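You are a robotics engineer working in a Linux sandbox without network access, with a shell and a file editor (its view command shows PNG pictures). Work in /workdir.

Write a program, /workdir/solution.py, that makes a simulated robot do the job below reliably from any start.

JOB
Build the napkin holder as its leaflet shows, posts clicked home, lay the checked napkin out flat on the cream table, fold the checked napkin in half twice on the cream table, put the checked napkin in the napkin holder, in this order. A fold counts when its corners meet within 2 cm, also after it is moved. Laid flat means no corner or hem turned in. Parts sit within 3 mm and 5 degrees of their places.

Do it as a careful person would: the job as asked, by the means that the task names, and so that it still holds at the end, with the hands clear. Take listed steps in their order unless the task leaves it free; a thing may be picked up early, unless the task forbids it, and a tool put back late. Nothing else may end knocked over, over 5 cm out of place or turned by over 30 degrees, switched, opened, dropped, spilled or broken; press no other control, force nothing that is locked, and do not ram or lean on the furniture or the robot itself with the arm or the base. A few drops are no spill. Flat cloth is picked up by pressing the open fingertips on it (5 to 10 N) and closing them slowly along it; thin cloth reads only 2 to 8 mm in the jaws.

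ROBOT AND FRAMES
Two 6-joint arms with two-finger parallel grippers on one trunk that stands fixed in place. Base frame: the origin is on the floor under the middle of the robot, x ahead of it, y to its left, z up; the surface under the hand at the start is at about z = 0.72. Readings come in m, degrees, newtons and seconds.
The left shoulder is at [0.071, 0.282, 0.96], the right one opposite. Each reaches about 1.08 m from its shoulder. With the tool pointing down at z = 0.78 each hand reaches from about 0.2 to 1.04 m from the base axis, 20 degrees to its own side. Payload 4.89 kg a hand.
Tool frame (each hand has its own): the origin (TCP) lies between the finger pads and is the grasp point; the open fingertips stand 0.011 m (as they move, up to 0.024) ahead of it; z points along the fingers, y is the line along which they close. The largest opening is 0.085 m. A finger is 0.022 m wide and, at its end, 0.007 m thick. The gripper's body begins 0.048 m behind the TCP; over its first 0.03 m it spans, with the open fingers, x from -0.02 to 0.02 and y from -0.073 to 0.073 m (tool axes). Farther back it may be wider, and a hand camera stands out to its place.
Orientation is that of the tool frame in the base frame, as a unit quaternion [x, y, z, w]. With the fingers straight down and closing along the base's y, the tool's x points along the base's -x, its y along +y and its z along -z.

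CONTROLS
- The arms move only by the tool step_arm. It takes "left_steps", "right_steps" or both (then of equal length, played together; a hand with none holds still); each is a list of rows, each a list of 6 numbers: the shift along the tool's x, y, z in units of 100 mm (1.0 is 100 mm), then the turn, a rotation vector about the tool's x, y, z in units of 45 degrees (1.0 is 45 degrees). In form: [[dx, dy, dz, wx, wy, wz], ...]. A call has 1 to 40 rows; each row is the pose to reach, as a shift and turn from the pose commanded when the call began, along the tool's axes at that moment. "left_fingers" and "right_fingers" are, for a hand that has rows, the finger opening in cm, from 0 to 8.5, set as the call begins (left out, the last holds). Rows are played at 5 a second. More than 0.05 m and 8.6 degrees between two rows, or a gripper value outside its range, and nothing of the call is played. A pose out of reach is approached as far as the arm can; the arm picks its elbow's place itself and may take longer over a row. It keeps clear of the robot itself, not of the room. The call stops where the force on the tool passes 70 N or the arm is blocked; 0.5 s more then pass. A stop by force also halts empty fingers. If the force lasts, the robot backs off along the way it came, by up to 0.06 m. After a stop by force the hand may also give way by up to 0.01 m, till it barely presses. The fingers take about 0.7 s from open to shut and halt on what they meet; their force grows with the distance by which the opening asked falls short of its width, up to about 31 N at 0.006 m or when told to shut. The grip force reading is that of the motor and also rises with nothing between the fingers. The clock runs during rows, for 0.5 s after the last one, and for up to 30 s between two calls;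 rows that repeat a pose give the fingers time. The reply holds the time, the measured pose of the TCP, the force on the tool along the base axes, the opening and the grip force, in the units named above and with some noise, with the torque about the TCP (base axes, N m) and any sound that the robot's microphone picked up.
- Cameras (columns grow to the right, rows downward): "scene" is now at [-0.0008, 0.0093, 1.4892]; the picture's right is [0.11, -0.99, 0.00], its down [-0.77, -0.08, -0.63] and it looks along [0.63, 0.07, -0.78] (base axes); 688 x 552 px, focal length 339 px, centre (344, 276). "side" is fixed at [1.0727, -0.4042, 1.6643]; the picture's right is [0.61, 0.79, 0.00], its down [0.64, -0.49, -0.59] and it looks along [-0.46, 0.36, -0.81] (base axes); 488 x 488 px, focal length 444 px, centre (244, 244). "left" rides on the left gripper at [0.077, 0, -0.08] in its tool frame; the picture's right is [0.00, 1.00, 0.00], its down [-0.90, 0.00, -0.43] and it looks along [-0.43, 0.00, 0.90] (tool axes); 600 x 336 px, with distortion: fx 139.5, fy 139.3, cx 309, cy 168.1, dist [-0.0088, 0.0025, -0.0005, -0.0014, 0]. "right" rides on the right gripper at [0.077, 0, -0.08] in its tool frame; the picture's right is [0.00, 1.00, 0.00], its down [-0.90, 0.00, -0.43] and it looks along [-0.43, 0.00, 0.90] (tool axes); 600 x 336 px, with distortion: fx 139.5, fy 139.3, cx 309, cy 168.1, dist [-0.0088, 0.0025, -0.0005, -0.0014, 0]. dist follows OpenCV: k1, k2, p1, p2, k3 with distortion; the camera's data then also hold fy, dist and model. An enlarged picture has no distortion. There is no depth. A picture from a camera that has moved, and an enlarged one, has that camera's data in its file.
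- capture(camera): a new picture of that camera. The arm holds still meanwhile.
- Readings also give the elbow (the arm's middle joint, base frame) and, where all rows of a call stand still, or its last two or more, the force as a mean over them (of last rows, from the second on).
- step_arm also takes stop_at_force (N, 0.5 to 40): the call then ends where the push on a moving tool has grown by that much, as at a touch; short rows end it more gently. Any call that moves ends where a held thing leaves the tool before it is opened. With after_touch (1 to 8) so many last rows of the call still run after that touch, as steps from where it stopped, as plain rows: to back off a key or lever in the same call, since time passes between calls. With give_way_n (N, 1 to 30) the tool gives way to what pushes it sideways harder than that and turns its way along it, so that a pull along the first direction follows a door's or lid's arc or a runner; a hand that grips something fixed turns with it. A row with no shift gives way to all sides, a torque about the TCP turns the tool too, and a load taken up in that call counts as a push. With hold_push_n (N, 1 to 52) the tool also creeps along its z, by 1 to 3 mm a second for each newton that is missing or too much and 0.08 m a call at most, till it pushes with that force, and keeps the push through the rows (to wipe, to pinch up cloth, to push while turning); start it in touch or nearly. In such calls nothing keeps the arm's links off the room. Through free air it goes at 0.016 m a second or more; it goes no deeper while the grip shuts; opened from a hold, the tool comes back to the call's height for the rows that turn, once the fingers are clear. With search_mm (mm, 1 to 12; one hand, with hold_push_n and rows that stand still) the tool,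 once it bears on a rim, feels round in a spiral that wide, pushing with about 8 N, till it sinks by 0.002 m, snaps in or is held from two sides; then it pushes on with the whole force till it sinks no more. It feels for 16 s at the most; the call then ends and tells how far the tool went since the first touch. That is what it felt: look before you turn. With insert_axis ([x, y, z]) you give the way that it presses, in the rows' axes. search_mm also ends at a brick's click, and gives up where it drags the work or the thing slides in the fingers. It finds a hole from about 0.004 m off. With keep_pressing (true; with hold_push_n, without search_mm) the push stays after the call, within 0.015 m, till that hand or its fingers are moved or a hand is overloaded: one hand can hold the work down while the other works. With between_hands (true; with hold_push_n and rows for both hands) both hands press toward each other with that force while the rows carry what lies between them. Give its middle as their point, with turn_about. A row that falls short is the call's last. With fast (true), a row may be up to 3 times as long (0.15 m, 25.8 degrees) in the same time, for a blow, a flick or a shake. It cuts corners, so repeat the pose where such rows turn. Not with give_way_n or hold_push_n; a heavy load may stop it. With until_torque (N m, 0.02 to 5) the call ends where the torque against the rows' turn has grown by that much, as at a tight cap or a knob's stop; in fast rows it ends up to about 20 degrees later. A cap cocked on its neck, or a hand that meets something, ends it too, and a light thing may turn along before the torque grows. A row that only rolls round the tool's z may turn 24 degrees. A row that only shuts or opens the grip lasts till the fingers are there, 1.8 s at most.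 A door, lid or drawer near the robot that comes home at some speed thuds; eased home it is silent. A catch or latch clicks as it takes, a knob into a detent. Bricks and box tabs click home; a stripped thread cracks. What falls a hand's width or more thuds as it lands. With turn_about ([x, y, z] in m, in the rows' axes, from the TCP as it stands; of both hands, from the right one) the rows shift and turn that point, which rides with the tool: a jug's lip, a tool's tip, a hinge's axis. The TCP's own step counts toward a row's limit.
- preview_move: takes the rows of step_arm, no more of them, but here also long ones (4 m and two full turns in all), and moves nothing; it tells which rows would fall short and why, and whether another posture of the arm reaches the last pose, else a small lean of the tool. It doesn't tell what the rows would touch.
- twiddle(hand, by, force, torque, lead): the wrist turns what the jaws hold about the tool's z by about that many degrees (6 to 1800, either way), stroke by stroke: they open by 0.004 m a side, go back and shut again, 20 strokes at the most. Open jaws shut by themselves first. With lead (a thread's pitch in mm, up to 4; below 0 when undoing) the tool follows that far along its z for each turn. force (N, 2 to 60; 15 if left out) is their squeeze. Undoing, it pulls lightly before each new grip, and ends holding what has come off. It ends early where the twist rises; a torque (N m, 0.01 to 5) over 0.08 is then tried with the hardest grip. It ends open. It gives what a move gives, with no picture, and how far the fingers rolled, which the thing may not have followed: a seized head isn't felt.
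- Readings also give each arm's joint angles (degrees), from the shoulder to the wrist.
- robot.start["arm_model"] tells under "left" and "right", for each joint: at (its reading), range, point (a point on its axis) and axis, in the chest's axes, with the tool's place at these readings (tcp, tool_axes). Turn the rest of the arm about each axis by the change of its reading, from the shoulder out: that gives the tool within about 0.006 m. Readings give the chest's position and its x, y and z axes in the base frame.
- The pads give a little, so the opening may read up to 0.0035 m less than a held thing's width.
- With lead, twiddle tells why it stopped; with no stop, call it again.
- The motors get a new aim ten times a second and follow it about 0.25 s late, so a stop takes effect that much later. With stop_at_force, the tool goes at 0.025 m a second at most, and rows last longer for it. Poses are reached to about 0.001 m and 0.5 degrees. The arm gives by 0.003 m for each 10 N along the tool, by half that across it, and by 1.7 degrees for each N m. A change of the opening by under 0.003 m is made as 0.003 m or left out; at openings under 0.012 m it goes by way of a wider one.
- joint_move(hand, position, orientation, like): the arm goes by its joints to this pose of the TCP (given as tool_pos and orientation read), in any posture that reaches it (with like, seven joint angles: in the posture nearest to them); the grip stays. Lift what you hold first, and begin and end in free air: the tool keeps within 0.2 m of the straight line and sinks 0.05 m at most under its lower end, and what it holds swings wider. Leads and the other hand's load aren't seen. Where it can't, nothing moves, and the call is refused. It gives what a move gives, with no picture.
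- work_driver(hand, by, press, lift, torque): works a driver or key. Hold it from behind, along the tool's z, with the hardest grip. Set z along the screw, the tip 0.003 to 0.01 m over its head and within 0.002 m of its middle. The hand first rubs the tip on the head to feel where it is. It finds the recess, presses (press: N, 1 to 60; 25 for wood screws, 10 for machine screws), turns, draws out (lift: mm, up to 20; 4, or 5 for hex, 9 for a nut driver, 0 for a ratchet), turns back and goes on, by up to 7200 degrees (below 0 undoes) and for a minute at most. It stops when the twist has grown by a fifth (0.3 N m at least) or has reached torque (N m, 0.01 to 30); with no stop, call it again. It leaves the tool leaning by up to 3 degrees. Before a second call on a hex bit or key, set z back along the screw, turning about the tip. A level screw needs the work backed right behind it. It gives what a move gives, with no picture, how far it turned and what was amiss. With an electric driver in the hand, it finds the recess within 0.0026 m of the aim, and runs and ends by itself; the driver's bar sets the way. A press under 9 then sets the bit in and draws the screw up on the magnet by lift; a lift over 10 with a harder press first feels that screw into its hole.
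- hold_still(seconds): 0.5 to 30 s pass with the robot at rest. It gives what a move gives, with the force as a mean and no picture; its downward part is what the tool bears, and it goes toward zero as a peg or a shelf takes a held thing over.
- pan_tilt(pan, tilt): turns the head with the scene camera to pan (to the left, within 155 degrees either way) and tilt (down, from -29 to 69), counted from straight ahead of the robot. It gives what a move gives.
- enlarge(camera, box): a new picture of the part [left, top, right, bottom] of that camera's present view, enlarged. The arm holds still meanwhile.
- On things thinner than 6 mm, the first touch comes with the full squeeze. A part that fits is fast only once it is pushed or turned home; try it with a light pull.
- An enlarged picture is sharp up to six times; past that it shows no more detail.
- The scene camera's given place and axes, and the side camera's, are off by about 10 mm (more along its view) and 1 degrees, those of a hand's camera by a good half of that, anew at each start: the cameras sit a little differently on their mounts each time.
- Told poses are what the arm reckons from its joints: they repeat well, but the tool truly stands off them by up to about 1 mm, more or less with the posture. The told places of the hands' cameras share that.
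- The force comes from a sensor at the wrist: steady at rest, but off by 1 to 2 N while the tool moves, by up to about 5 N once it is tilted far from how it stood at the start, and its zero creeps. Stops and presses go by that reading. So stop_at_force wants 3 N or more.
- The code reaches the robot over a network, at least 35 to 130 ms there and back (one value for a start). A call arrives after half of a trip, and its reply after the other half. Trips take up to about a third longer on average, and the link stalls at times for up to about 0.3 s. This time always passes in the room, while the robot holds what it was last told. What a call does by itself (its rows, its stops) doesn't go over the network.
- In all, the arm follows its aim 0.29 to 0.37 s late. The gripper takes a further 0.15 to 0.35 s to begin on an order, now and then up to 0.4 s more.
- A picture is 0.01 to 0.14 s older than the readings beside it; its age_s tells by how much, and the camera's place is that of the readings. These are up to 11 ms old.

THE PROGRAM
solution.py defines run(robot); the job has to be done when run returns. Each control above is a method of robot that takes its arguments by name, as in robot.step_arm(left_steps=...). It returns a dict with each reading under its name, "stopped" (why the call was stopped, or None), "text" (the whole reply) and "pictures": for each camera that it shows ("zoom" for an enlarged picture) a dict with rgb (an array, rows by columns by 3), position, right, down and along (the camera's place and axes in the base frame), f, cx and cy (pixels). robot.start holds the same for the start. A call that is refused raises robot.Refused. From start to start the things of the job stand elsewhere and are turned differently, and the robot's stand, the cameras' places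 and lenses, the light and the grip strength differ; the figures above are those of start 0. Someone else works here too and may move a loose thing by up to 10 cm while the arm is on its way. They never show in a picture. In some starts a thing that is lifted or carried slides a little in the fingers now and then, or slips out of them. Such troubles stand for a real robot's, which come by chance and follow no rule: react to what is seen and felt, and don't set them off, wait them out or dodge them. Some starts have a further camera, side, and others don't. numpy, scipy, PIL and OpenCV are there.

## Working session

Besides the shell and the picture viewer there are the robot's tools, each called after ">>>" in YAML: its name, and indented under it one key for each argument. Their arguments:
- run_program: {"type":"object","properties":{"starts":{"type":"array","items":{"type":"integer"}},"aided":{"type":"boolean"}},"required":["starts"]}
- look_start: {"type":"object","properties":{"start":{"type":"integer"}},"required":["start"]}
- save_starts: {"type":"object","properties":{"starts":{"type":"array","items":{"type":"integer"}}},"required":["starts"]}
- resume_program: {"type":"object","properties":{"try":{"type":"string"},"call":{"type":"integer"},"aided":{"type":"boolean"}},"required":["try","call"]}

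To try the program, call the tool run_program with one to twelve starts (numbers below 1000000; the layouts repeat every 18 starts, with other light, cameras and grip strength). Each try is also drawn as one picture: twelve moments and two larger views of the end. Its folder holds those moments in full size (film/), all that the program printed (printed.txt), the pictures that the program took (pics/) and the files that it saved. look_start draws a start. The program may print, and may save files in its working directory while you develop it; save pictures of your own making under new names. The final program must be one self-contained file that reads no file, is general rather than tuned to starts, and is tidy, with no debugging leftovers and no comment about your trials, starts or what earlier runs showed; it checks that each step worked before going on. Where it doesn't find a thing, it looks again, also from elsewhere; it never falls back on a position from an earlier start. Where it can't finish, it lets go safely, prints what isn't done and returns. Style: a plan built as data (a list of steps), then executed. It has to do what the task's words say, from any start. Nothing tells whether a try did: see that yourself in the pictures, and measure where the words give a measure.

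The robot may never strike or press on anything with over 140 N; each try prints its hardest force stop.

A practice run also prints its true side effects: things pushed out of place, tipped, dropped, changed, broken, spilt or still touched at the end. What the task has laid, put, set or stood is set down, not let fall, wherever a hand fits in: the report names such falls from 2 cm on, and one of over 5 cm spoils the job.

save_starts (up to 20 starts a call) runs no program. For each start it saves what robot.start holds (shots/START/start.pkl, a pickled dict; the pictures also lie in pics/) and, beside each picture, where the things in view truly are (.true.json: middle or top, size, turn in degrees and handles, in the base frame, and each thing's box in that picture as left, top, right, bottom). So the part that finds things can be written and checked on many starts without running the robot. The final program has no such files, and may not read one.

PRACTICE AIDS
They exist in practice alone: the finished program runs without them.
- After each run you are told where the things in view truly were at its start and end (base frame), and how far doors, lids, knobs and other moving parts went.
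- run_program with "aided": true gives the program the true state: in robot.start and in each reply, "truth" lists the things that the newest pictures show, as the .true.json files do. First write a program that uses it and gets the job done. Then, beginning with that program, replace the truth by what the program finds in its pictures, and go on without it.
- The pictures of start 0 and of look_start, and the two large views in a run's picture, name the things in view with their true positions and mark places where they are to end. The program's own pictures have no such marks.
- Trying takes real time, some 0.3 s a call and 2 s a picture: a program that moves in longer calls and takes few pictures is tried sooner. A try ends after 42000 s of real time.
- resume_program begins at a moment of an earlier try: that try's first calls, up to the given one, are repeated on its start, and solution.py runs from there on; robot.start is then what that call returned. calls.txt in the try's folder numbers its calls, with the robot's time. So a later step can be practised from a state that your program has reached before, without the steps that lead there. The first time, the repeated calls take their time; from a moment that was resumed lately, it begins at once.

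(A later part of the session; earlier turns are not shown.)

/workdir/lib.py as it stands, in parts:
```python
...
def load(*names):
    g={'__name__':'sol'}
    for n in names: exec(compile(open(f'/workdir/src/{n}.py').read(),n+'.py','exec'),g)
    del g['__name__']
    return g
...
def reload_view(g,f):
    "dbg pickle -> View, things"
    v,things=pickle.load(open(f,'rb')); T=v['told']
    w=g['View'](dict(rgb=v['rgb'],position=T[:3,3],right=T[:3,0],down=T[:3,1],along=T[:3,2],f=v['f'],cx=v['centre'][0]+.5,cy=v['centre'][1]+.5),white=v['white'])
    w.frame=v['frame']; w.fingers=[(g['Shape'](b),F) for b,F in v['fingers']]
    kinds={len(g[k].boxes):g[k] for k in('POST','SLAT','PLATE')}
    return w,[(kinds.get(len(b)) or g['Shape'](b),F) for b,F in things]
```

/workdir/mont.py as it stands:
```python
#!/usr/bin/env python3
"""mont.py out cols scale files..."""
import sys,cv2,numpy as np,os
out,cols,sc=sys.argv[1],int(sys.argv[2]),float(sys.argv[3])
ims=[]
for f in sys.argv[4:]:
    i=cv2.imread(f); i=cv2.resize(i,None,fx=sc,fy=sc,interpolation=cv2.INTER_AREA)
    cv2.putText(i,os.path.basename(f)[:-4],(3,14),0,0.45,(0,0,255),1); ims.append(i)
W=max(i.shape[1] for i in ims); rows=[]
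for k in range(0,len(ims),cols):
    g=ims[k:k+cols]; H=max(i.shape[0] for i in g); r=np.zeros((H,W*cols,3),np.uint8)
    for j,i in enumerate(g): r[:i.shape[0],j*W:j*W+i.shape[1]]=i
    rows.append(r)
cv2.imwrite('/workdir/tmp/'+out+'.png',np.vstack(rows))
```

```bash
cd /workdir; cat src/build.py
```

```text
# ---------------------------------------------------------------- looking the work over

def locate_plate(bench):
    """Search the table for the plate from high above."""
    bench.take_over("right")
    for y, tilt in ((-0.2, 10), (-0.35, 25), (0.0, 25), (-0.3, -10), (-0.6, 10), (0.1, 0)):
        bench.travel("right", pose(vec(0.5, y, 1.2), facing(0, tilt)), fingers=0.085)
        holder = find_plate(bench.eyes["right"].look())
        if holder is not None:
            known = np.eye(4) if bench.holder is None else bench.holder
            bench.holder = nearest_alike(holder, known, SYMMETRIES[POST])
            return
    raise Trouble("the base does not show")


def nearest_alike(frame, other, symmetries):
    return max((frame @ symmetry for symmetry in symmetries), key=lambda alike: np.sum(alike[:3, :3] * other[:3, :3]))


def calibrate(bench, hand):
    """Work out how the hand's camera really sits, from several views of the plate."""
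    eye, views, middle = bench.eyes[hand], [], bench.holder[:3, 3]
    out = heading(middle - bench.rig.arms[hand].root)
    for yaw, distance in ((80, 0.36), (0, 0.42), (-80, 0.36), (0, 0.27)):
        if bench.viewpoint(hand, middle, distance, out + yaw) is not None:
            views.append(bench.view(hand, area(middle, 0.17, 0.02), distance, out + yaw))
    if len(views) < 3:
        raise Trouble(f"the {hand} camera can't get near the base")

    def fit(guess):
        values, share = fit_edges(views, PLATE, lambda v: (slid(guess, v[6:]), jolted(np.eye(4), v)),
                                  [0.005] * 3 + [0.7] * 3 + [0.01, 0.01, 2],
                                  (0.02, 0.016, 0.012, 0.008, 0.005, 0.003, 0.002, 0.001, 0.001))
        note('calib', hand, len(views), values * 1000, share)
        return jolted(np.eye(4), values), slid(guess, values[6:]), share

    trim, holder, share = best_around(fit, bench.holder, 0.018)
    if share < 0.65:
        raise Trouble(f"the {hand} camera's views of the base disagree")
    eye.trim, bench.holder = trim, holder


def get_bearings(bench):
    rig = bench.rig
    rig.follow({hand: [shifted(rig.tool(hand), UP * max(0, 1.1 - rig.place(hand)[2]))] for hand in HANDS})
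    locate_plate(bench)
    bench.back = bench.holder[0, 3] + SLAB.half[0] + 0.02
    for hand in HANDS:
        calibrate(bench, hand)
    bench.view("right", area(bench.holder[:3, 3] + vec(-0.08, 0.05, 0), 0.01), 0.55)
    view = bench.eyes["right"].look()
    bench.table = find_table(view, bench.holder)
    plan = Plan(bench.holder[:3, 3], 0.7, 0.005, TABLE + 0.02)
    heap = plan.places(np.argwhere(ndimage.binary_opening(plan.draw(view, colour_maps(view)["napkin"]) > 0.5)))
    heap = heap[inside(bench.table, heap) > 0]
    if len(heap):
        bench.napkin = at_height((heap.min(0) + heap.max(0)) / 2, TABLE)
        bench.heap = block(bench.napkin, np.ptp(heap, axis=0) / 2 + (0, 0, 0.07))
    note('table', bench.table, 'heap', bench.heap and (bench.heap[0][:3, 3], bench.heap[1]))
    take_stock(bench)


def track_holder(bench, views, span=0.006, held=()):
    """Fit the holder anew in views that show enough of it; tells whether it is about where it was thought to be."""
    whole, others = holder_shape(frozenset(bench.fitted)), [(part.shape, part.frame) for part in bench.loose] + list(held)

    def fit(guess):
        values, share = fit_edges(views, whole, lambda v: (shifted(slid(guess, v), UP * v[3]), None),
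                                  (0.005, 0.005, 1.5, 0.0005), np.geomspace(span, 0.001, 5), others)
        return slid(guess, values), share

    holder, share = best_around(fit, bench.holder, span) if span > 0.01 else fit(bench.holder)
    note('holder', (holder - bench.holder)[:2, 3] * 1000, round(heading(holder[:3, 0]), 1), round(share, 2))
    dbg(views[-1], 'holder', (whole, holder), *held)
    if share > 0.55:
        bench.holder = holder
    return share > 0.55


def holder_box(bench):
    return apply(bench.holder, SLAB.corners + SIGNS * (0.02, 0.02, 0.025) + UP * 0.025)


def check_holder(bench, hand=None):
    """Look at the holder from above, and search for it if it has been moved."""
    for _ in range(2):
        view = bench.view(hand or bench.nearer_hand(bench.holder[:3, 3]), holder_box(bench), 0.36)
        if track_holder(bench, [view], 0.02):
            return view
        locate_plate(bench)
    raise Trouble("the holder does not show clearly")


@functools.cache
def holder_shape(seats):
    boxes = list(PLATE.boxes)
    for seat in seats:
        frame, shape = SEATS[seat], POST if seat[0] == "post" else SLAT
        boxes += list(np.c_[apply(frame, shape.boxes[:, :3]), shape.boxes[:, 3:] @ np.abs(frame[:3, :3]).T])
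    return Shape(boxes)


def take_stock(bench):
    """Find the holder and all loose parts anew, from as many places as it takes."""
    bench.loose = []
    check_holder(bench, "right")
    missing = {shape: 4 - list(bench.fitted.values()).count(shape) for shape in (POST, SLAT)}
    looks = [((-0.04, -0.11), 0.5), ((-0.04, -0.3), 0.36), ((-0.1, 0.1), 0.36), ((-0.14, -0.15), 0.3), ((0, 0), 0.3),
             ((0.1, -0.3), 0.3), ((-0.1, -0.5), 0.36), ((-0.05, 0.35), 0.36)]
    for k, (offset, distance) in enumerate(looks):
        middle = bench.holder[:3, 3] + vec(*offset, 0)
        hand = "right" if bench.viewpoint("right", middle, distance) is not None else "left"
        view = bench.view(hand, middle + SIGNS * (0.46 * distance, 0.7 * distance, 0), distance)
        for shape in (SLAT, POST):
            if missing[shape]:
                for frame, share in find_parts(view, shape, bench.supports(middle, 0.8 * distance, 0.004), missing[shape], bench.things()):
                    if share > 0.55 or k >= 4:
                        bench.loose.append(Part(shape, frame))
                        missing[shape] -= 1
        dbg(view, 'stock', *bench.things())
        if not any(missing.values()):
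            break
    bench.back = max([bench.back] + [apply(part.frame, part.shape.corners)[:, 0].max() + 0.02 for part in bench.loose])
    note('stock', k, [(p.place.round(3).tolist()) for p in bench.loose])


# ---------------------------------------------------------------- handling the parts

def gap_between(first, second):
    """Distance and angle between two frames."""
    return norm((first - second)[:3, 3]), np.degrees(Rotation.from_matrix(first[:3, :3].T @ second[:3, :3]).magnitude())


def sight_part(bench, view, part):
    """The part's frame in a close view, if it is about where it was."""
    shape, others = part.shape, bench.things(skip=part)
    found = find_parts(view, shape, bench.supports(part.place, 0.03, 0.002), 1, others)
    found += [fit_flat([view], shape, guess, others=others) for guess in (part.frame, part.frame @ END_FOR_END)]
    frame, share = max(found, key=lambda fit: fit[1])
    note('sight', [round(f[1], 2) for f in found])
    dbg(view, 'pick', (shape, frame))
    if share < 0.55:
        raise Trouble("the part is no longer where it was")
    return frame


def close_on(bench, hand, grip, tool):
    """Lower the open fingers to that pose and shut them."""
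    rig = bench.rig
    rig.move(hand, shifted(tool, UP * 0.04), fingers=grip.width + PLAY, rest=3)
    if rig.move(hand, tool, speed=0.06, stop_at_force=8)["stopped"]:
        rig.nudge(hand, UP * 0.06)
        raise Trouble("the fingers met something on their way to the part")
    rig.stay(hand, fingers=0)
    if not gripping(rig, hand, grip):
        let_go(bench, hand, grip)
        raise Trouble("the fingers did not shut on the part")


def gripping(rig, hand, grip):
    return grip.width - 0.005 < rig.opening(hand) < grip.width + 0.003


def let_go(bench, hand, grip):
    bench.rig.stay(hand, 3, fingers=grip.width + PLAY)
    bench.load = None
    bench.rig.nudge(hand, UP * 0.06, speed=0.12)


def pick(bench, part, hand, grip, tool):
    """Look at the part once more and take it, unless it lies so differently that the grip has to be chosen anew."""
    bench.take_over(hand)
    bench.travel(hand, backed(tool, part.shape), fingers=0.085)
    view = bench.eyes[hand].look(apply(part.frame, part.shape.corners + SIGNS * 0.018))
    expected = tool @ np.linalg.inv(grip.frame)
    part.frame = nearest_alike(sight_part(bench, view, part), expected, SYMMETRIES[part.shape])
    distance, angle = gap_between(part.frame, expected)
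    note('pick', hand, round(distance * 1000, 1), round(angle, 1))
    if distance > 0.008 or angle > 8:
        return False
    close_on(bench, hand, grip, part.frame @ grip.frame)
    place = apply(np.linalg.inv(bench.rig.tool(hand)), part.place)
    bench.load = Load(part, hand, grip, pose(place * (1, 0, 1), grip.frame[:3, :3].T))
    bench.loose.remove(part)
    bench.rig.nudge(hand, UP * 0.06, speed=0.12)
    check_load(bench)
    return True


def check_load(bench):
    """Make sure that the part is still in the fingers, and measure how it sits there."""
    load, tool = bench.load, bench.rig.tool(bench.load.hand)
    if not gripping(bench.rig, load.hand, load.grip):
        raise Trouble("the part has slipped in or out of the fingers")
    view = bench.eyes[load.hand].look(apply(tool @ load.frame, load.shape.corners + SIGNS * 0.012))

    # A slat is seen along its length, which tells no more than its place across the fingers.
    leeway = (0.003, 0.001, 0.003, 0.3, 2, 0.3) if load.shape is POST else (1e-5, 0.001, 1e-5, 0.01, 0.01, 0.3)

    def fit(x, z, angle):
        def placed(values):
            return (pose(load.frame[:3, 3] + (x, 0, z) + values[:3], rotation(np.radians(values[3:] + (0, angle, 0))))
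                    @ pose((0, 0, 0), load.frame[:3, :3]))
        values, share = fit_edges([view], load.shape, lambda v: (tool @ placed(v), None), leeway,
                                  (0.003, 0.002, 0.001, 0.0006))
        return share, placed(values)

    share, frame = fit(0, 0, 0)
    if share < 0.65 and load.shape is POST:
        shifts = itertools.product((-0.006, 0, 0.006), (-0.003, 0.003, 0.009), (-16, -8, 0, 8, 16))
        share, frame = max([(share + 0.1, frame)] + [fit(*shift) for shift in shifts], key=lambda option: option[0])
    note('held', (frame - load.frame)[:3, 3] * 1000, np.degrees(Rotation.from_matrix(frame[:3, :3] @ load.frame[:3, :3].T).as_rotvec()), round(share, 2))
    dbg(view, 'held', (load.shape, tool @ frame))
    if share > 0.45:
        load.frame = frame
    return tool @ load.frame


def set_down(bench, frame):
    rig, load = bench.rig, bench.load
    bench.travel(load.hand, shifted(load.tool(frame), UP * 0.03), speed=0.2)
    check_load(bench)
    rig.move(load.hand, shifted(load.tool(frame), UP * 0.01), speed=0.1)
    rig.move(load.hand, shifted(load.tool(frame), -UP * 0.012), speed=0.02, stop_at_force=4)
    let_go(bench, load.hand, load.grip)
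    bench.loose.append(Part(load.shape, frame))


def enter_post(bench, seat, seated):
    """Lower the post onto its peg, feeling round for it if need be; tells whether it has sunk in."""
    rig, load, snaps = bench.rig, bench.load, bench.rig.snaps
    rig.move(load.hand, shifted(seated, UP * 0.013), speed=0.05)
    rig.move(load.hand, shifted(seated, -UP * 0.003), speed=0.02, stop_at_force=5)
    note('touch', (rig.tool(load.hand) - seated)[:3, 3] * 1000)
    if rig.place(load.hand)[2] > seated[2, 3] + 0.005:
        rig.stay(load.hand, 5, hold_push_n=12, search_mm=4, insert_axis=(-seated[2, :3]).tolist())
        note('search', (rig.tool(load.hand) - seated)[:3, 3] * 1000)
    rig.nudge(load.hand, -UP * 0.01, speed=0.015, stop_at_force=10)
    if rig.snaps > snaps:
        bench.clicked.add(seat)
    elif check_load(bench)[2, 3] > PLATE_TOP + POST.half[2] + 0.005:
        rig.nudge(load.hand, UP * 0.02, speed=0.06)
        return False
    return True


def enter_slat(bench, seat, seated):
    """Dip one lower corner of the slat into its groove, slide it to the groove's back and side by feel,
    straighten it and lower it; tells whether it is to stay there."""
    rig, hand, frame = bench.rig, bench.load.hand, bench.holder @ SEATS[seat]
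    along, across, corner = frame[:3, 0], frame[:3, 1], SLAT.half * (1, -1, -1)
    lever = apply(np.linalg.inv(seated) @ frame, corner)

    def swung(tool, axis, degrees, shift=0.0):
        pivot = apply(tool, lever)
        return pose(pivot + shift, turn(axis, degrees)) @ shifted(tool, -pivot)

    def feel(shift):
        stopped = rig.nudge(hand, shift, speed=0.008, stop_at_force=4)["stopped"]
        note('feel', bool(stopped), (apply(np.linalg.inv(frame) @ rig.tool(hand), lever) - corner) * 1000)

    ready = swung(swung(seated, along, 12), across, 1.5, UP * 0.04 + 0.0025 * (across - along))
    rig.move(hand, ready, speed=0.05, rest=1)
    rig.move(hand, shifted(ready, -UP * 0.007), speed=0.01, stop_at_force=4)
    feel(along * 0.006)
    rig.move(hand, swung(rig.tool(hand), across, -1.5, -along * 0.0003), speed=0.01)
    feel(-across * 0.007)
    tool = rig.tool(hand)
    rig.move(hand, *[swung(tool, along, -3 * k, (across * 0.0001 - UP * 0.001) * k) for k in range(1, 5)], speed=0.01)
    note('upright', rig.force(hand))
    rig.nudge(hand, -UP * 0.04, speed=0.02, stop_at_force=6)
    note('down', (apply(np.linalg.inv(frame) @ rig.tool(hand), lever) - corner) * 1000)
    # A slat that resists being drawn out again is wedged in both grooves, and pressing its ends frees it.
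    return rig.place(hand)[2] < seated[2, 3] + 0.006 or bool(rig.nudge(hand, UP * 0.05, stop_at_force=7)["stopped"])


def insert(bench, seat, frame):
    """Bring the held part over its seat, look at both once more and put it in."""
    rig, load, hand = bench.rig, bench.load, bench.load.hand
    relative = np.linalg.inv(bench.holder) @ frame
    entry, enter, tries = (0.017, enter_post, 3) if load.shape is POST else (0.05, enter_slat, 1)
    for _ in range(tries):
        bench.travel(hand, shifted(load.tool(bench.holder @ relative), UP * (entry + 0.06)), speed=0.2)
        held = [(load.shape, check_load(bench))]
        views = [bench.eyes[hand].look(holder_box(bench))]
        if not track_holder(bench, views, held=held):
            raise Trouble("the holder is no longer where it was")
        rig.move(hand, shifted(load.tool(bench.holder @ relative), UP * entry), speed=0.1, rest=1)
        held.append((load.shape, check_load(bench)))
        views.append(bench.eyes[hand].look(apply(bench.holder @ SEATS[seat], load.shape.corners + SIGNS * 0.03 - UP * 0.02)))
        track_holder(bench, views, 0.002, held)
        if enter(bench, seat, load.tool(bench.holder @ relative)):
            bench.fitted[seat] = load.shape
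            return let_go(bench, hand, load.grip)
    raise Trouble("the part does not go in")


def press(bench, top, forces, enough):
    """Press on a place with shut fingertips, force by force, till it clicks or is low enough; tells its height."""
    rig, blocks = bench.rig, bench.blocks()
    for tilt, hand in itertools.product((0, 15, 30, 45), sorted(HANDS, key=lambda h: norm(rig.place(h) - top))):
        axes = facing(heading(top - rig.arms[hand].root), tilt)
        tool = pose(top + UP * 0.011 * np.sin(np.radians(tilt)) - axes[:, 2] * TIP, axes)
        if bench.room(hand, shifted(tool, UP * 0.02), 0, blocks) > 0 and rig.arms[hand].margin(shifted(tool, UP * 0.06)) > 8:
            break
    else:
        raise Trouble("no hand reaches the part")
    bench.take_over(hand)
    bench.travel(hand, shifted(tool, UP * 0.035), fingers=0)
    snaps = rig.snaps
    for force in forces:
        rig.move(hand, shifted(tool, -UP * 0.004 * (1 + force / 3)), speed=0.02 if force == 5 else 0.01, stop_at_force=force)
        height = rig.place(hand)[2] - tool[2, 3]
        note('press', round(height * 1000, 1))
        if rig.snaps > snaps or height < enough:
            break
    rig.nudge(hand, UP * 0.04, speed=0.12)
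    return height


def press_home(bench, seat):
    """Press a post till it clicks, or a slat at both ends; the fingertips' height tells whether it is home."""
    if seat in bench.clicked:
        return
    shape, snaps = bench.fitted[seat], bench.rig.snaps
    spots = apply(bench.holder @ SEATS[seat], [(x, 0, shape.half[2]) for x in ((0,) if shape is POST else (0.075, -0.075))])
    if shape is POST:
        heights = [press(bench, spots[0], (5, 25, 35), -0.005)]
    else:
        heights = [press(bench, spot, (5,), 0) for spot in spots]
        for _ in range(4):
            if max(heights) > 0.001:
                high = int(np.argmax(heights))
                heights[high] = press(bench, spots[high], (5, 15, 25), max(0.001, min(heights) - 0.004))
    if min(heights) < -0.005:
        del bench.fitted[seat]
        raise Trouble("the part is not in its seat")
    if shape is POST and bench.rig.snaps > snaps:
        bench.clicked.add(seat)
    elif max(heights) > (0.0007 if shape is POST else 0.002):
        raise Trouble("the part does not go home")


def pull_holder(bench, seat, shift):
    """Slide the holder by the middle of one of its slats."""
    check_holder(bench)
    frame = bench.holder @ SEATS[seat]
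    blocks = bench.blocks()[:3]
    cost, hand, grip, tool, _ = best_leg(*[{key: hold for key, hold in holds(bench, SLAT, place, blocks).items() if key[1].centred}
                                           for place in (frame, shifted(frame, shift))])
    if cost == np.inf:
        raise Trouble("no hand reaches the holder's side")
    bench.take_over(hand)
    bench.travel(hand, shifted(tool, UP * 0.06), fingers=grip.width + PLAY)
    close_on(bench, hand, grip, tool)
    start = bench.rig.place(hand)
    bench.rig.nudge(hand, shift, speed=0.06)
    bench.holder = shifted(bench.holder, at_height(bench.rig.place(hand) - start, 0))
    let_go(bench, hand, grip)
    check_holder(bench)
    press_home(bench, seat)


def fit_part(bench, seat):
    """Carry a part to the seat, with new grips on the way if need be, and press it home."""
    shape = POST if seat[0] == "post" else SLAT
    for _ in range(7):
        if seat in bench.fitted:
            return press_home(bench, seat)
        goal = bench.holder @ SEATS[seat]
        ease = min((cost for cost, _ in holds(bench, shape, goal, bench.blocks()).values()), default=np.inf)
        leeway = inside(bench.table, apply(bench.holder, SLAB.corners)).min() - 0.02
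        if ease > 1.2 and NEAR_SLAT in bench.fitted and leeway > 0.03:
            pull_holder(bench, NEAR_SLAT, -bench.holder[:3, 0] * min(leeway, 0.15))
            continue
        options = [(route(bench, part, goal), part) for part in bench.loose if part.shape is shape]
        if min((option[0][0] for option in options), default=np.inf) == np.inf:
            raise Trouble("no part is in sight that a hand could bring there")
        (cost, (_, hand, grip, here, there), last), part = min(
            options, key=lambda option: option[0][0] + 8 * option[1].place[0] * (shape is SLAT))
        note('leg', seat, round(cost, 1), last, hand, [(round(np.degrees(np.arccos(-T[2, 2]))), round(swing_and_yaw(T[:3, :3])[1])) for T in (here, there)])
        if pick(bench, part, hand, grip, here):
            frame = there @ np.linalg.inv(grip.frame)
            insert(bench, seat, frame) if last else set_down(bench, frame)
    raise Trouble("the part does not get there")


def put_back(bench):
    """Free the hand: a part that it still holds goes back to where it was taken."""
    load = bench.load
    if load is not None and bench.rig.opening(load.hand) > 0.005:
        bench.travel(load.hand, shifted(load.tool(load.origin), UP * 0.04), speed=0.15)
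        bench.rig.nudge(load.hand, -UP * 0.06, speed=0.02, stop_at_force=4)
        let_go(bench, load.hand, load.grip)
    bench.load = None


def sort_out_parts(bench):
    put_back(bench)
    take_stock(bench)
```

```bash
cd /workdir; ls runs/032_start25 runs/032_start27 runs/032_start31 runs/032_start31/pics | head -150; cat cl.py; cat last.sh; cat lib.py
```

```text
runs/032_start25:
c063.jpg
c064.jpg
c065.jpg
c066.jpg
c067.jpg
c068.jpg
c069.jpg
c070.jpg
c071.jpg
calls.txt
d001_holder.jpg
d001_holder.pkl
d002_stock.jpg
d002_stock.pkl
d003_pick.jpg
d003_pick.pkl
d004_held.jpg
d004_held.pkl
d005_held.jpg
d005_held.pkl
d006_holder.jpg
d006_holder.pkl
d007_held.jpg
d007_held.pkl
d008_holder.jpg
d008_holder.pkl
d009_pick.jpg
d009_pick.pkl
d010_held.jpg
d010_held.pkl
d011_held.jpg
d011_held.pkl
d012_holder.jpg
d012_holder.pkl
d013_held.jpg
d013_held.pkl
d014_holder.jpg
d014_holder.pkl
d015_pick.jpg
d015_pick.pkl
d016_held.jpg
d016_held.pkl
d017_held.jpg
d017_held.pkl
d018_pick.jpg
d018_pick.pkl
d019_held.jpg
d019_held.pkl
d020_held.jpg
d020_held.pkl
d021_holder.jpg
d021_holder.pkl
d022_held.jpg
d022_held.pkl
d023_holder.jpg
d023_holder.pkl
d024_pick.jpg
d024_pick.pkl
d025_held.jpg
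d025_held.pkl
d026_held.jpg
d026_held.pkl
d027_pick.jpg
d027_pick.pkl
d028_held.jpg
d028_held.pkl
d029_held.jpg
d029_held.pkl
d030_holder.jpg
d030_holder.pkl
d031_held.jpg
d031_held.pkl
d032_holder.jpg
d032_holder.pkl
d033_pick.jpg
d033_pick.pkl
d034_held.jpg
d034_held.pkl
d035_held.jpg
d035_held.pkl
d036_holder.jpg
d036_holder.pkl
d037_held.jpg
d037_held.pkl
d038_holder.jpg
d038_holder.pkl
d039_pick.jpg
d039_pick.pkl
d040_held.jpg
d040_held.pkl
d041_held.jpg
d041_held.pkl
d042_holder.jpg
d042_holder.pkl
d043_held.jpg
d043_held.pkl
d044_holder.jpg
d044_holder.pkl
d045_pick.jpg
d045_pick.pkl
d046_held.jpg
d046_held.pkl
d047_held.jpg
d047_held.pkl
d048_holder.jpg
d048_holder.pkl
d049_held.jpg
d049_held.pkl
d050_holder.jpg
d050_holder.pkl
d051_pick.jpg
d051_pick.pkl
d052_held.jpg
d052_held.pkl
d053_held.jpg
d053_held.pkl
d054_holder.jpg
d054_holder.pkl
d055_held.jpg
d055_held.pkl
d056_holder.jpg
d056_holder.pkl
d057_holder.jpg
d057_holder.pkl
d058_map.jpg
d058_map.pkl
d059_map.jpg
d059_map.pkl
d060_map.jpg
d060_map.pkl
d061_holder.jpg
d061_holder.pkl
d062_holder.jpg
d062_holder.pkl
d063_cloth.pkl
d063_state.pk
d064_cloth.pkl
d064_state.pk
d065_cloth.pkl
d065_state.pk
d066_cloth.pkl
d066_state.pk
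d067_cloth.pkl
d067_state.pk
d068_cloth.pkl
d068_state.pk
d069_cloth.pkl
d069_state.pk
d070_cloth.pkl
#!/usr/bin/env python3
"""cl.py run [from to]: cloth notes"""
import sys,re
n=0;on=False;a=int(sys.argv[2]) if len(sys.argv)>2 else 0;b=int(sys.argv[3]) if len(sys.argv)>3 else 9999;out=''
for l in open(f'/workdir/runs/{sys.argv[1]}/log.txt'):
    if l.startswith('#'):
        n=int(l[1:].split()[0])
        if on and a<=n<=b and ('limit' in l or 'short' in l or 'left the tool' in l or 'heard' in l or 'blocked' in l): out+=f'\n  !#{n} '+re.split(r"g=[\d.]+",l)[-1].strip()[:110]
        continue
    t=l[6:].strip()
    if 'STEP make' in t: on=True
    if not on or not a<=n<=b or t.startswith(('pic','holder')): continue
    if t.startswith('sweep'): out+=' S'+t[9]
    elif t.startswith(('pinch','span','unmoved','scoop','press')): out+=' '+t
    else: out+='\n'+t
print(out)
#!/bin/bash
# last.sh cols scale : show notes + montage of the newest run
d=$(ls -d runs/* | tail -1); echo $d; tail -1 $d/calls.txt; grep -E ">>|stopped|short" $d/log.txt | cut -c1-${3:-240}; ./mont.py out ${1:-4} ${2:-0.7} $d/s0*.png
"""dev: load src modules into one namespace"""
import pickle,glob,sys,time
def load(*names):
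    g={'__name__':'sol'}
    for n in names: exec(compile(open(f'/workdir/src/{n}.py').read(),n+'.py','exec'),g)
    del g['__name__']
    return g
def sheet(ims,cols,out,sc=1.0,labels=None):
    import cv2,numpy as np
    L=[]
    for k,i in enumerate(ims):
        i=np.nan_to_num(np.asarray(i)).clip(0,255).astype(np.uint8)
        if i.ndim==2: i=np.dstack([i]*3)
        i=cv2.resize(np.ascontiguousarray(i[:,:,::-1]),None,fx=sc,fy=sc,interpolation=cv2.INTER_AREA)
        if labels: cv2.putText(i,str(labels[k]),(3,12),0,0.42,(0,0,255),1)
        L.append(i)
    W=max(i.shape[1] for i in L); rows=[]
    for k in range(0,len(L),cols):
        g=L[k:k+cols]; H=max(i.shape[0] for i in g); r=np.zeros((H,W*cols,3),np.uint8)
        for j,i in enumerate(g): r[:i.shape[0],j*W:j*W+i.shape[1]]=i
        rows.append(r)
    cv2.imwrite('/workdir/tmp/'+out+'.png',np.vstack(rows))
def survey():
    return {int(f.split('start')[1].split('/')[0]):pickle.load(open(f,'rb')) for f in sorted(glob.glob('/workdir/runs/016_*/data.pkl'))}
def reload_view(g,f):
    "dbg pickle -> View, things"
    v,things=pickle.load(open(f,'rb')); T=v['told']
    w=g['View'](dict(rgb=v['rgb'],position=T[:3,3],right=T[:3,0],down=T[:3,1],along=T[:3,2],f=v['f'],cx=v['centre'][0]+.5,cy=v['centre'][1]+.5),white=v['white'])
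    w.frame=v['frame']; w.fingers=[(g['Shape'](b),F) for b,F in v['fingers']]
    kinds={len(g[k].boxes):g[k] for k in('POST','SLAT','PLATE')}
    return w,[(kinds.get(len(b)) or g['Shape'](b),F) for b,F in things]
```

```bash
cd /workdir; ./cl.py 032_start25 | cut -c1-260 | head -50; ./mont.py out 5 0.55 runs/032_start25/c[0-9]*.jpg; ls runs/032_start25/film; ls runs/032_start25 | grep -v '^[cd][0-9]'
```

```text
STEP make room for the napkin 509
room [0.5606 0.0454 0.72  ] run 0.45 shift 0.2599999999999999 back 0.5843807794540742 -0.15459069585243904 holder [ 0.4406 -0.1046  0.732 ] press -0.2 press -0.3
STEP lay the napkin out flat 563
cloth 63 #274 a=0.211 box=0.190x0.155 open=0.21 top=0.79  d=[124, 147, 85, 103, 80, 213] z=[2, 1, 26, 2]
one [('l', [0.441, 0.396], 49, 0)] pinch [0.002]
cloth 64 #285 a=0.500 box=0.307x0.248 open=0.47 top=0.761  d=[198, 56, 203, 235, 248, 176] z=[2, 1, 26, 21]
two [('l', [0.502, 0.079], -165, 0), ('r', [0.39, 0.012], 67, 15)] pinch [0.0027, 0.0025] span 0.165
cloth 65 #301 a=0.695 box=0.332x0.277 gap=0.112 sq=0 open=0.65 top=0.753  d=[211, 192, 234, 291, 320, 328] z=[33, 1, 1, 3]
two [('l', [0.425, 0.126], -134, 15), ('r', [0.421, -0.032], 134, 0)] pinch [0.0027, 0.0025] span 0.129
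cloth 66 #317 a=0.648 box=0.330x0.248 gap=0.098 sq=0 open=0.61 top=0.783  d=[259, 209, 93, 274, 281, 284] z=[2, 50, 19, 14]
two [('l', [0.468, 0.169], -129, 0), ('r', [0.42, -0.012], 129, 0)] pinch [0.0045, 0.0027] span 0.181
cloth 67 #333 a=0.606 box=0.276x0.260 gap=0.102 sq=0 open=0.57 top=0.757  d=[224, 211, 140, 214, 235, 310] z=[6, 23, 1, 9]
two [('l', [0.493, 0.126], -140, 15), ('r', [0.469, -0.033], 134, 0)] pinch [0.0053, 0.0027] span 0.143
cloth 68 #349 a=0.649 box=0.297x0.282 gap=0.132 sq=0 open=0.61 top=0.749  d=[278, 243, 92, 246, 286, 298] z=[14, 1, 9, 17]
two [('l', [0.499, 0.208], -154, 0), ('r', [0.45, -0.001], 125, 0)] pinch [0.0035, 0.002] span 0.197
cloth 69 #365 a=0.705 box=0.318x0.282 gap=0.095 sq=0 open=0.66 top=0.75  d=[172, 132, 234, 248, 213, 322] z=[8, 3, 1, 13]
two [('l', [0.465, 0.13], -134, 0), ('r', [0.425, -0.033], 129, 15)] pinch [0.0073, 0.0025] span 0.142
cloth 70 #381 a=0.748 box=0.324x0.278 gap=0.106 sq=1 open=0.69 top=0.756  d=[301, 161, 175, 232, 289, 307] z=[13, 1, 1, 7] Sr Sr Sl Sl
  !#407 stopped in row 3 (left hand): the held thing left the tool; the commanded pose is now the measured one Sl
  !#413 stopped in row 3 (left hand): the held thing left the tool; the commanded pose is now the measured one Sl Sl Sl Sl Sl Sl Sl
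  !#455 stopped in row 3 (left hand): the held thing left the tool; the commanded pose is now the measured one
cloth 71 #457 a=0.833 box=0.342x0.297 gap=0.074 sq=1 open=0.81 top=0.749  d=[308, 168, 199, 235, 326, 309] z=[12, 1, 1, 3] Sr Sl
  !#471 stopped in row 3 (left hand): the held thing left the tool; the commanded pose is now the measured one Sl Sl Sl
  !#489 stopped in row 3 (left hand): the held thing left the tool; the commanded pose is now the measured one Sl
  !#490 stops so far: 1, the hardest at 79 N / stopped in row 4 (left hand): the force on the tool passed its limit at
TROUBLE the left hand did not get there: stopped in row 4 (left hand): the force on the tool passed its limit at 79 N (the readings are from after the stop); the commanded pose is now the measured one
STEP lay the napkin out flat 2726
  !#491 stops so far: 2, the hardest at 90 N / stopped in row 4 (left hand): the force on the tool passed its limit at
TROUBLE the left hand did not get there: stopped in row 4 (left hand): the force on the tool passed its limit at 90 N (the readings are from after the stop); the commanded pose is now the measured one
00_0s.png
01_38s.png
02_82s.png
03_128s.png
04_186s.png
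05_259s.png
06_322s.png
07_445s.png
08_616s.png
09_765s.png
10_894s.png
11_1021s.png
calls.txt
film
film.png
log.txt
map.png
pics
printed.txt
solution.py
```

View /workdir/tmp/out.png

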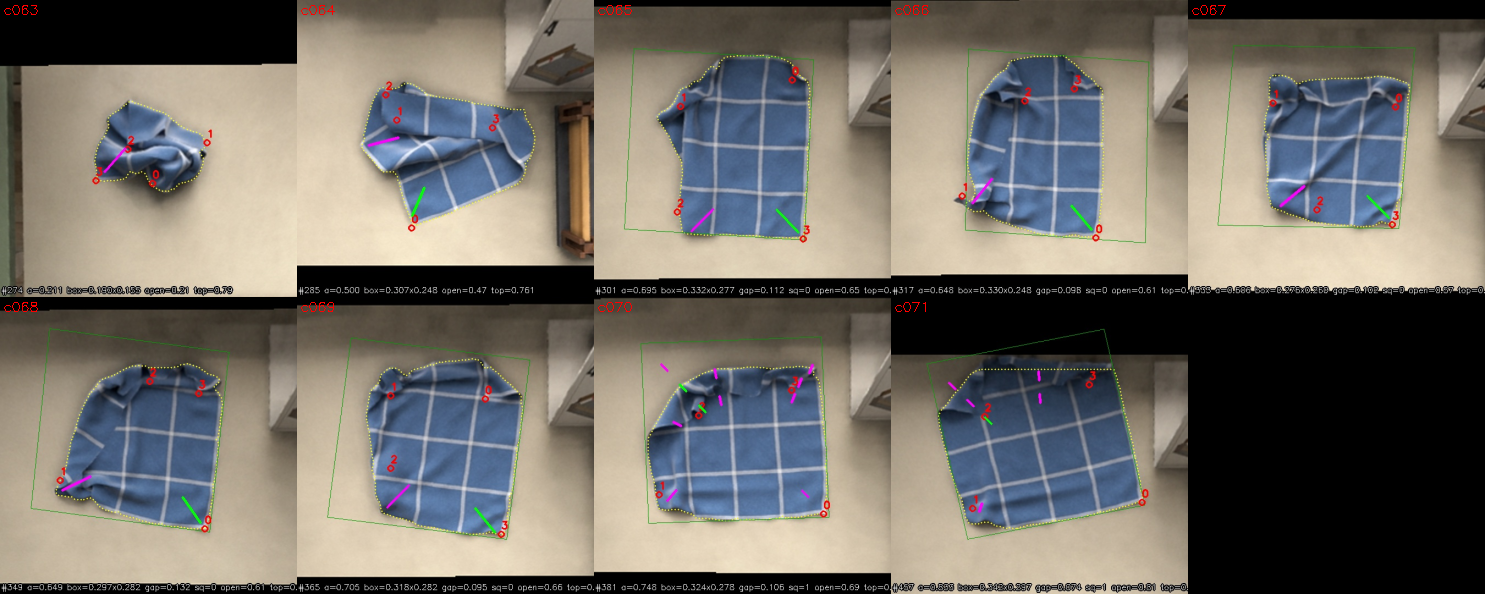

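```bash
cd /workdir; nproc; which gcc cc g++
./cl.py 032_start28 455 900 | cut -c1-230 | head -40; ./cl.py 032_start32 515 600 | cut -c1-230 | head -24
python3 - <<'E'
from lib import *
import numpy as np,cv2
g=load('core','eye','fit','find','outline')
v,_=reload_view(g,'runs/032_start25/d066_cloth.pkl'); print(v.rgb.shape,v.f,v.place)
cv2.imwrite('tmp/out.png',cv2.resize(v.rgb[:,:,::-1],None,fx=2.4,fy=2.4,interpolation=cv2.INTER_CUBIC))
E
```

```text
2
 pinch [0.0019, 0.0019] span 0.239
cloth 72 #464 a=0.964 box=0.334x0.332 gap=0.051 sq=1 open=0.9 top=0.749  d=[249, 320, 278, 213, 375, 366] z=[29, 23, 1, 9] Sl Sl Sl Sr Sr Sr
cloth 73 #504 a=1.013 box=0.336x0.332 gap=0.028 sq=1 open=0.95 top=0.743  d=[323, 326, 297, 312, 470, 417] z=[9, 18, 1, 22] Sr
cloth 74 #514 a=1.032 box=0.338x0.337 gap=0.003 sq=1 open=0.97 top=0.738  d=[323, 326, 329, 329, 469, 456] z=[9, 18, 1, 1]
STEP fold the napkin in half 3070
cloth 75 #517 a=1.020 box=0.336x0.334 gap=0.005 sq=1 open=0.97 top=0.738  d=[323, 326, 329, 329, 469, 456] z=[9, 18, 1, 1]
fold [('l', [0.794, 0.124], -87, 0), ('r', [0.805, -0.143], 93, 0)] unmoved 0 48 pinch [0.0048, 0.0019]
cloth 76 #533 a=0.498 box=0.344x0.165 open=0.47 top=0.742  d=[61, 302, 3, 332, 334, 300] z=[1, 1, 4, 3]
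STEP fold the napkin in half again 3197
cloth 77 #535 a=0.501 box=0.342x0.166 open=0.47 top=0.742  d=[61, 302, 3, 332, 334, 300] z=[1, 1, 4, 3]
fold [('r', [0.735, 0.019], 0, 0)] unmoved 0 62 pinch [0.0032]
cloth 78 #549 a=0.249 box=0.179x0.167 open=0.25 top=0.76  d=[52, 47, 9, 36, 43, 46] z=[40, 1, 0, 8]
STEP put the napkin in the holder 3291
cloth 80 #555 a=0.248 box=0.178x0.168 open=0.25 top=0.76  d=[52, 47, 9, 36, 43, 46] z=[40, 1, 0, 8] unmoved 8 58 scoop 0.0 0.0024
cloth 81 #568 a=0.245 box=0.179x0.171 open=0.25 top=0.77  d=[61, 49, 14, 38, 37, 37] z=[29, 13, 13, 19]
STEP take the hands away 3414

cloth 71 #522 a=1.034 box=0.338x0.338 gap=0.011 sq=1 open=1.0 top=0.729  d=[323, 323, 336, 336, 477, 455] z=[1, 7, 1, 1]
STEP fold the napkin in half 1926
cloth 72 #525 a=1.035 box=0.340x0.337 gap=0.012 sq=1 open=1.0 top=0.729  d=[323, 323, 336, 336, 477, 455] z=[1, 7, 1, 1]
fold [('l', [0.67, 0.144], -91, 0), ('r', [0.668, -0.124], 89, 0)] unmoved 0 49 pinch [0.002, 0.002]
cloth 73 #541 a=0.528 box=0.339x0.169 open=0.5 top=0.734  d=[23, 324, 8, 335, 342, 317] z=[1, 14, 2, 1]
STEP fold the napkin in half again 2100
cloth 74 #543 a=0.528 box=0.339x0.170 open=0.5 top=0.734  d=[23, 324, 8, 335, 342, 317] z=[1, 14, 2, 1]
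fold [('r', [0.657, -0.026], 0, 0)] unmoved 0 62 pinch [0.0023]
cloth 75 #555 a=0.270 box=0.192x0.172 open=0.26 top=0.748  d=[49, 31, 24, 45, 69, 19] z=[1, 20, 1, 1]
TROUBLE the quarters do not meet
STEP lay the napkin out flat 2257
cloth 76 #557 a=0.271 box=0.193x0.172 open=0.26 top=0.748  d=[49, 31, 24, 45, 69, 19] z=[1, 20, 1, 1]
two [('l', [0.661, 0.06], -59, 15), ('r', [0.683, -0.066], 47, 0)] pinch [0.002, 0.0081] span 0.107
cloth 77 #573 a=0.487 box=0.324x0.192 open=0.46 top=0.764  d=[70, 220, 126, 292, 182, 341] z=[3, 5, 1, 1]
two [('l', [0.621, 0.035], -151, 0), ('r', [0.435, -0.028], 73, 15)] pinch [0.0036, 0.0023] span 0.229
cloth 78 #589 a=0.617 box=0.324x0.267 gap=0.161 sq=0 open=0.57 top=0.749  d=[45, 281, 223, 243, 238, 266] z=[11, 3, 1, 1]
two [('l', [0.484, -0.06], -76, 15), ('r', [0.658, -0.154], 27, 0)] pinch [0.002, 0.0032] span 0.153
(332, 600, 3) 252.0 [0.53170924 0.0492756  1.18872896]which: no gcc in (/usr/local/sbin:/usr/local/bin:/usr/sbin:/usr/bin:/sbin:/bin)
which: no cc in (/usr/local/sbin:/usr/local/bin:/usr/sbin:/usr/bin:/sbin:/bin)
which: no g++ in (/usr/local/sbin:/usr/local/bin:/usr/sbin:/usr/bin:/sbin:/bin)
```

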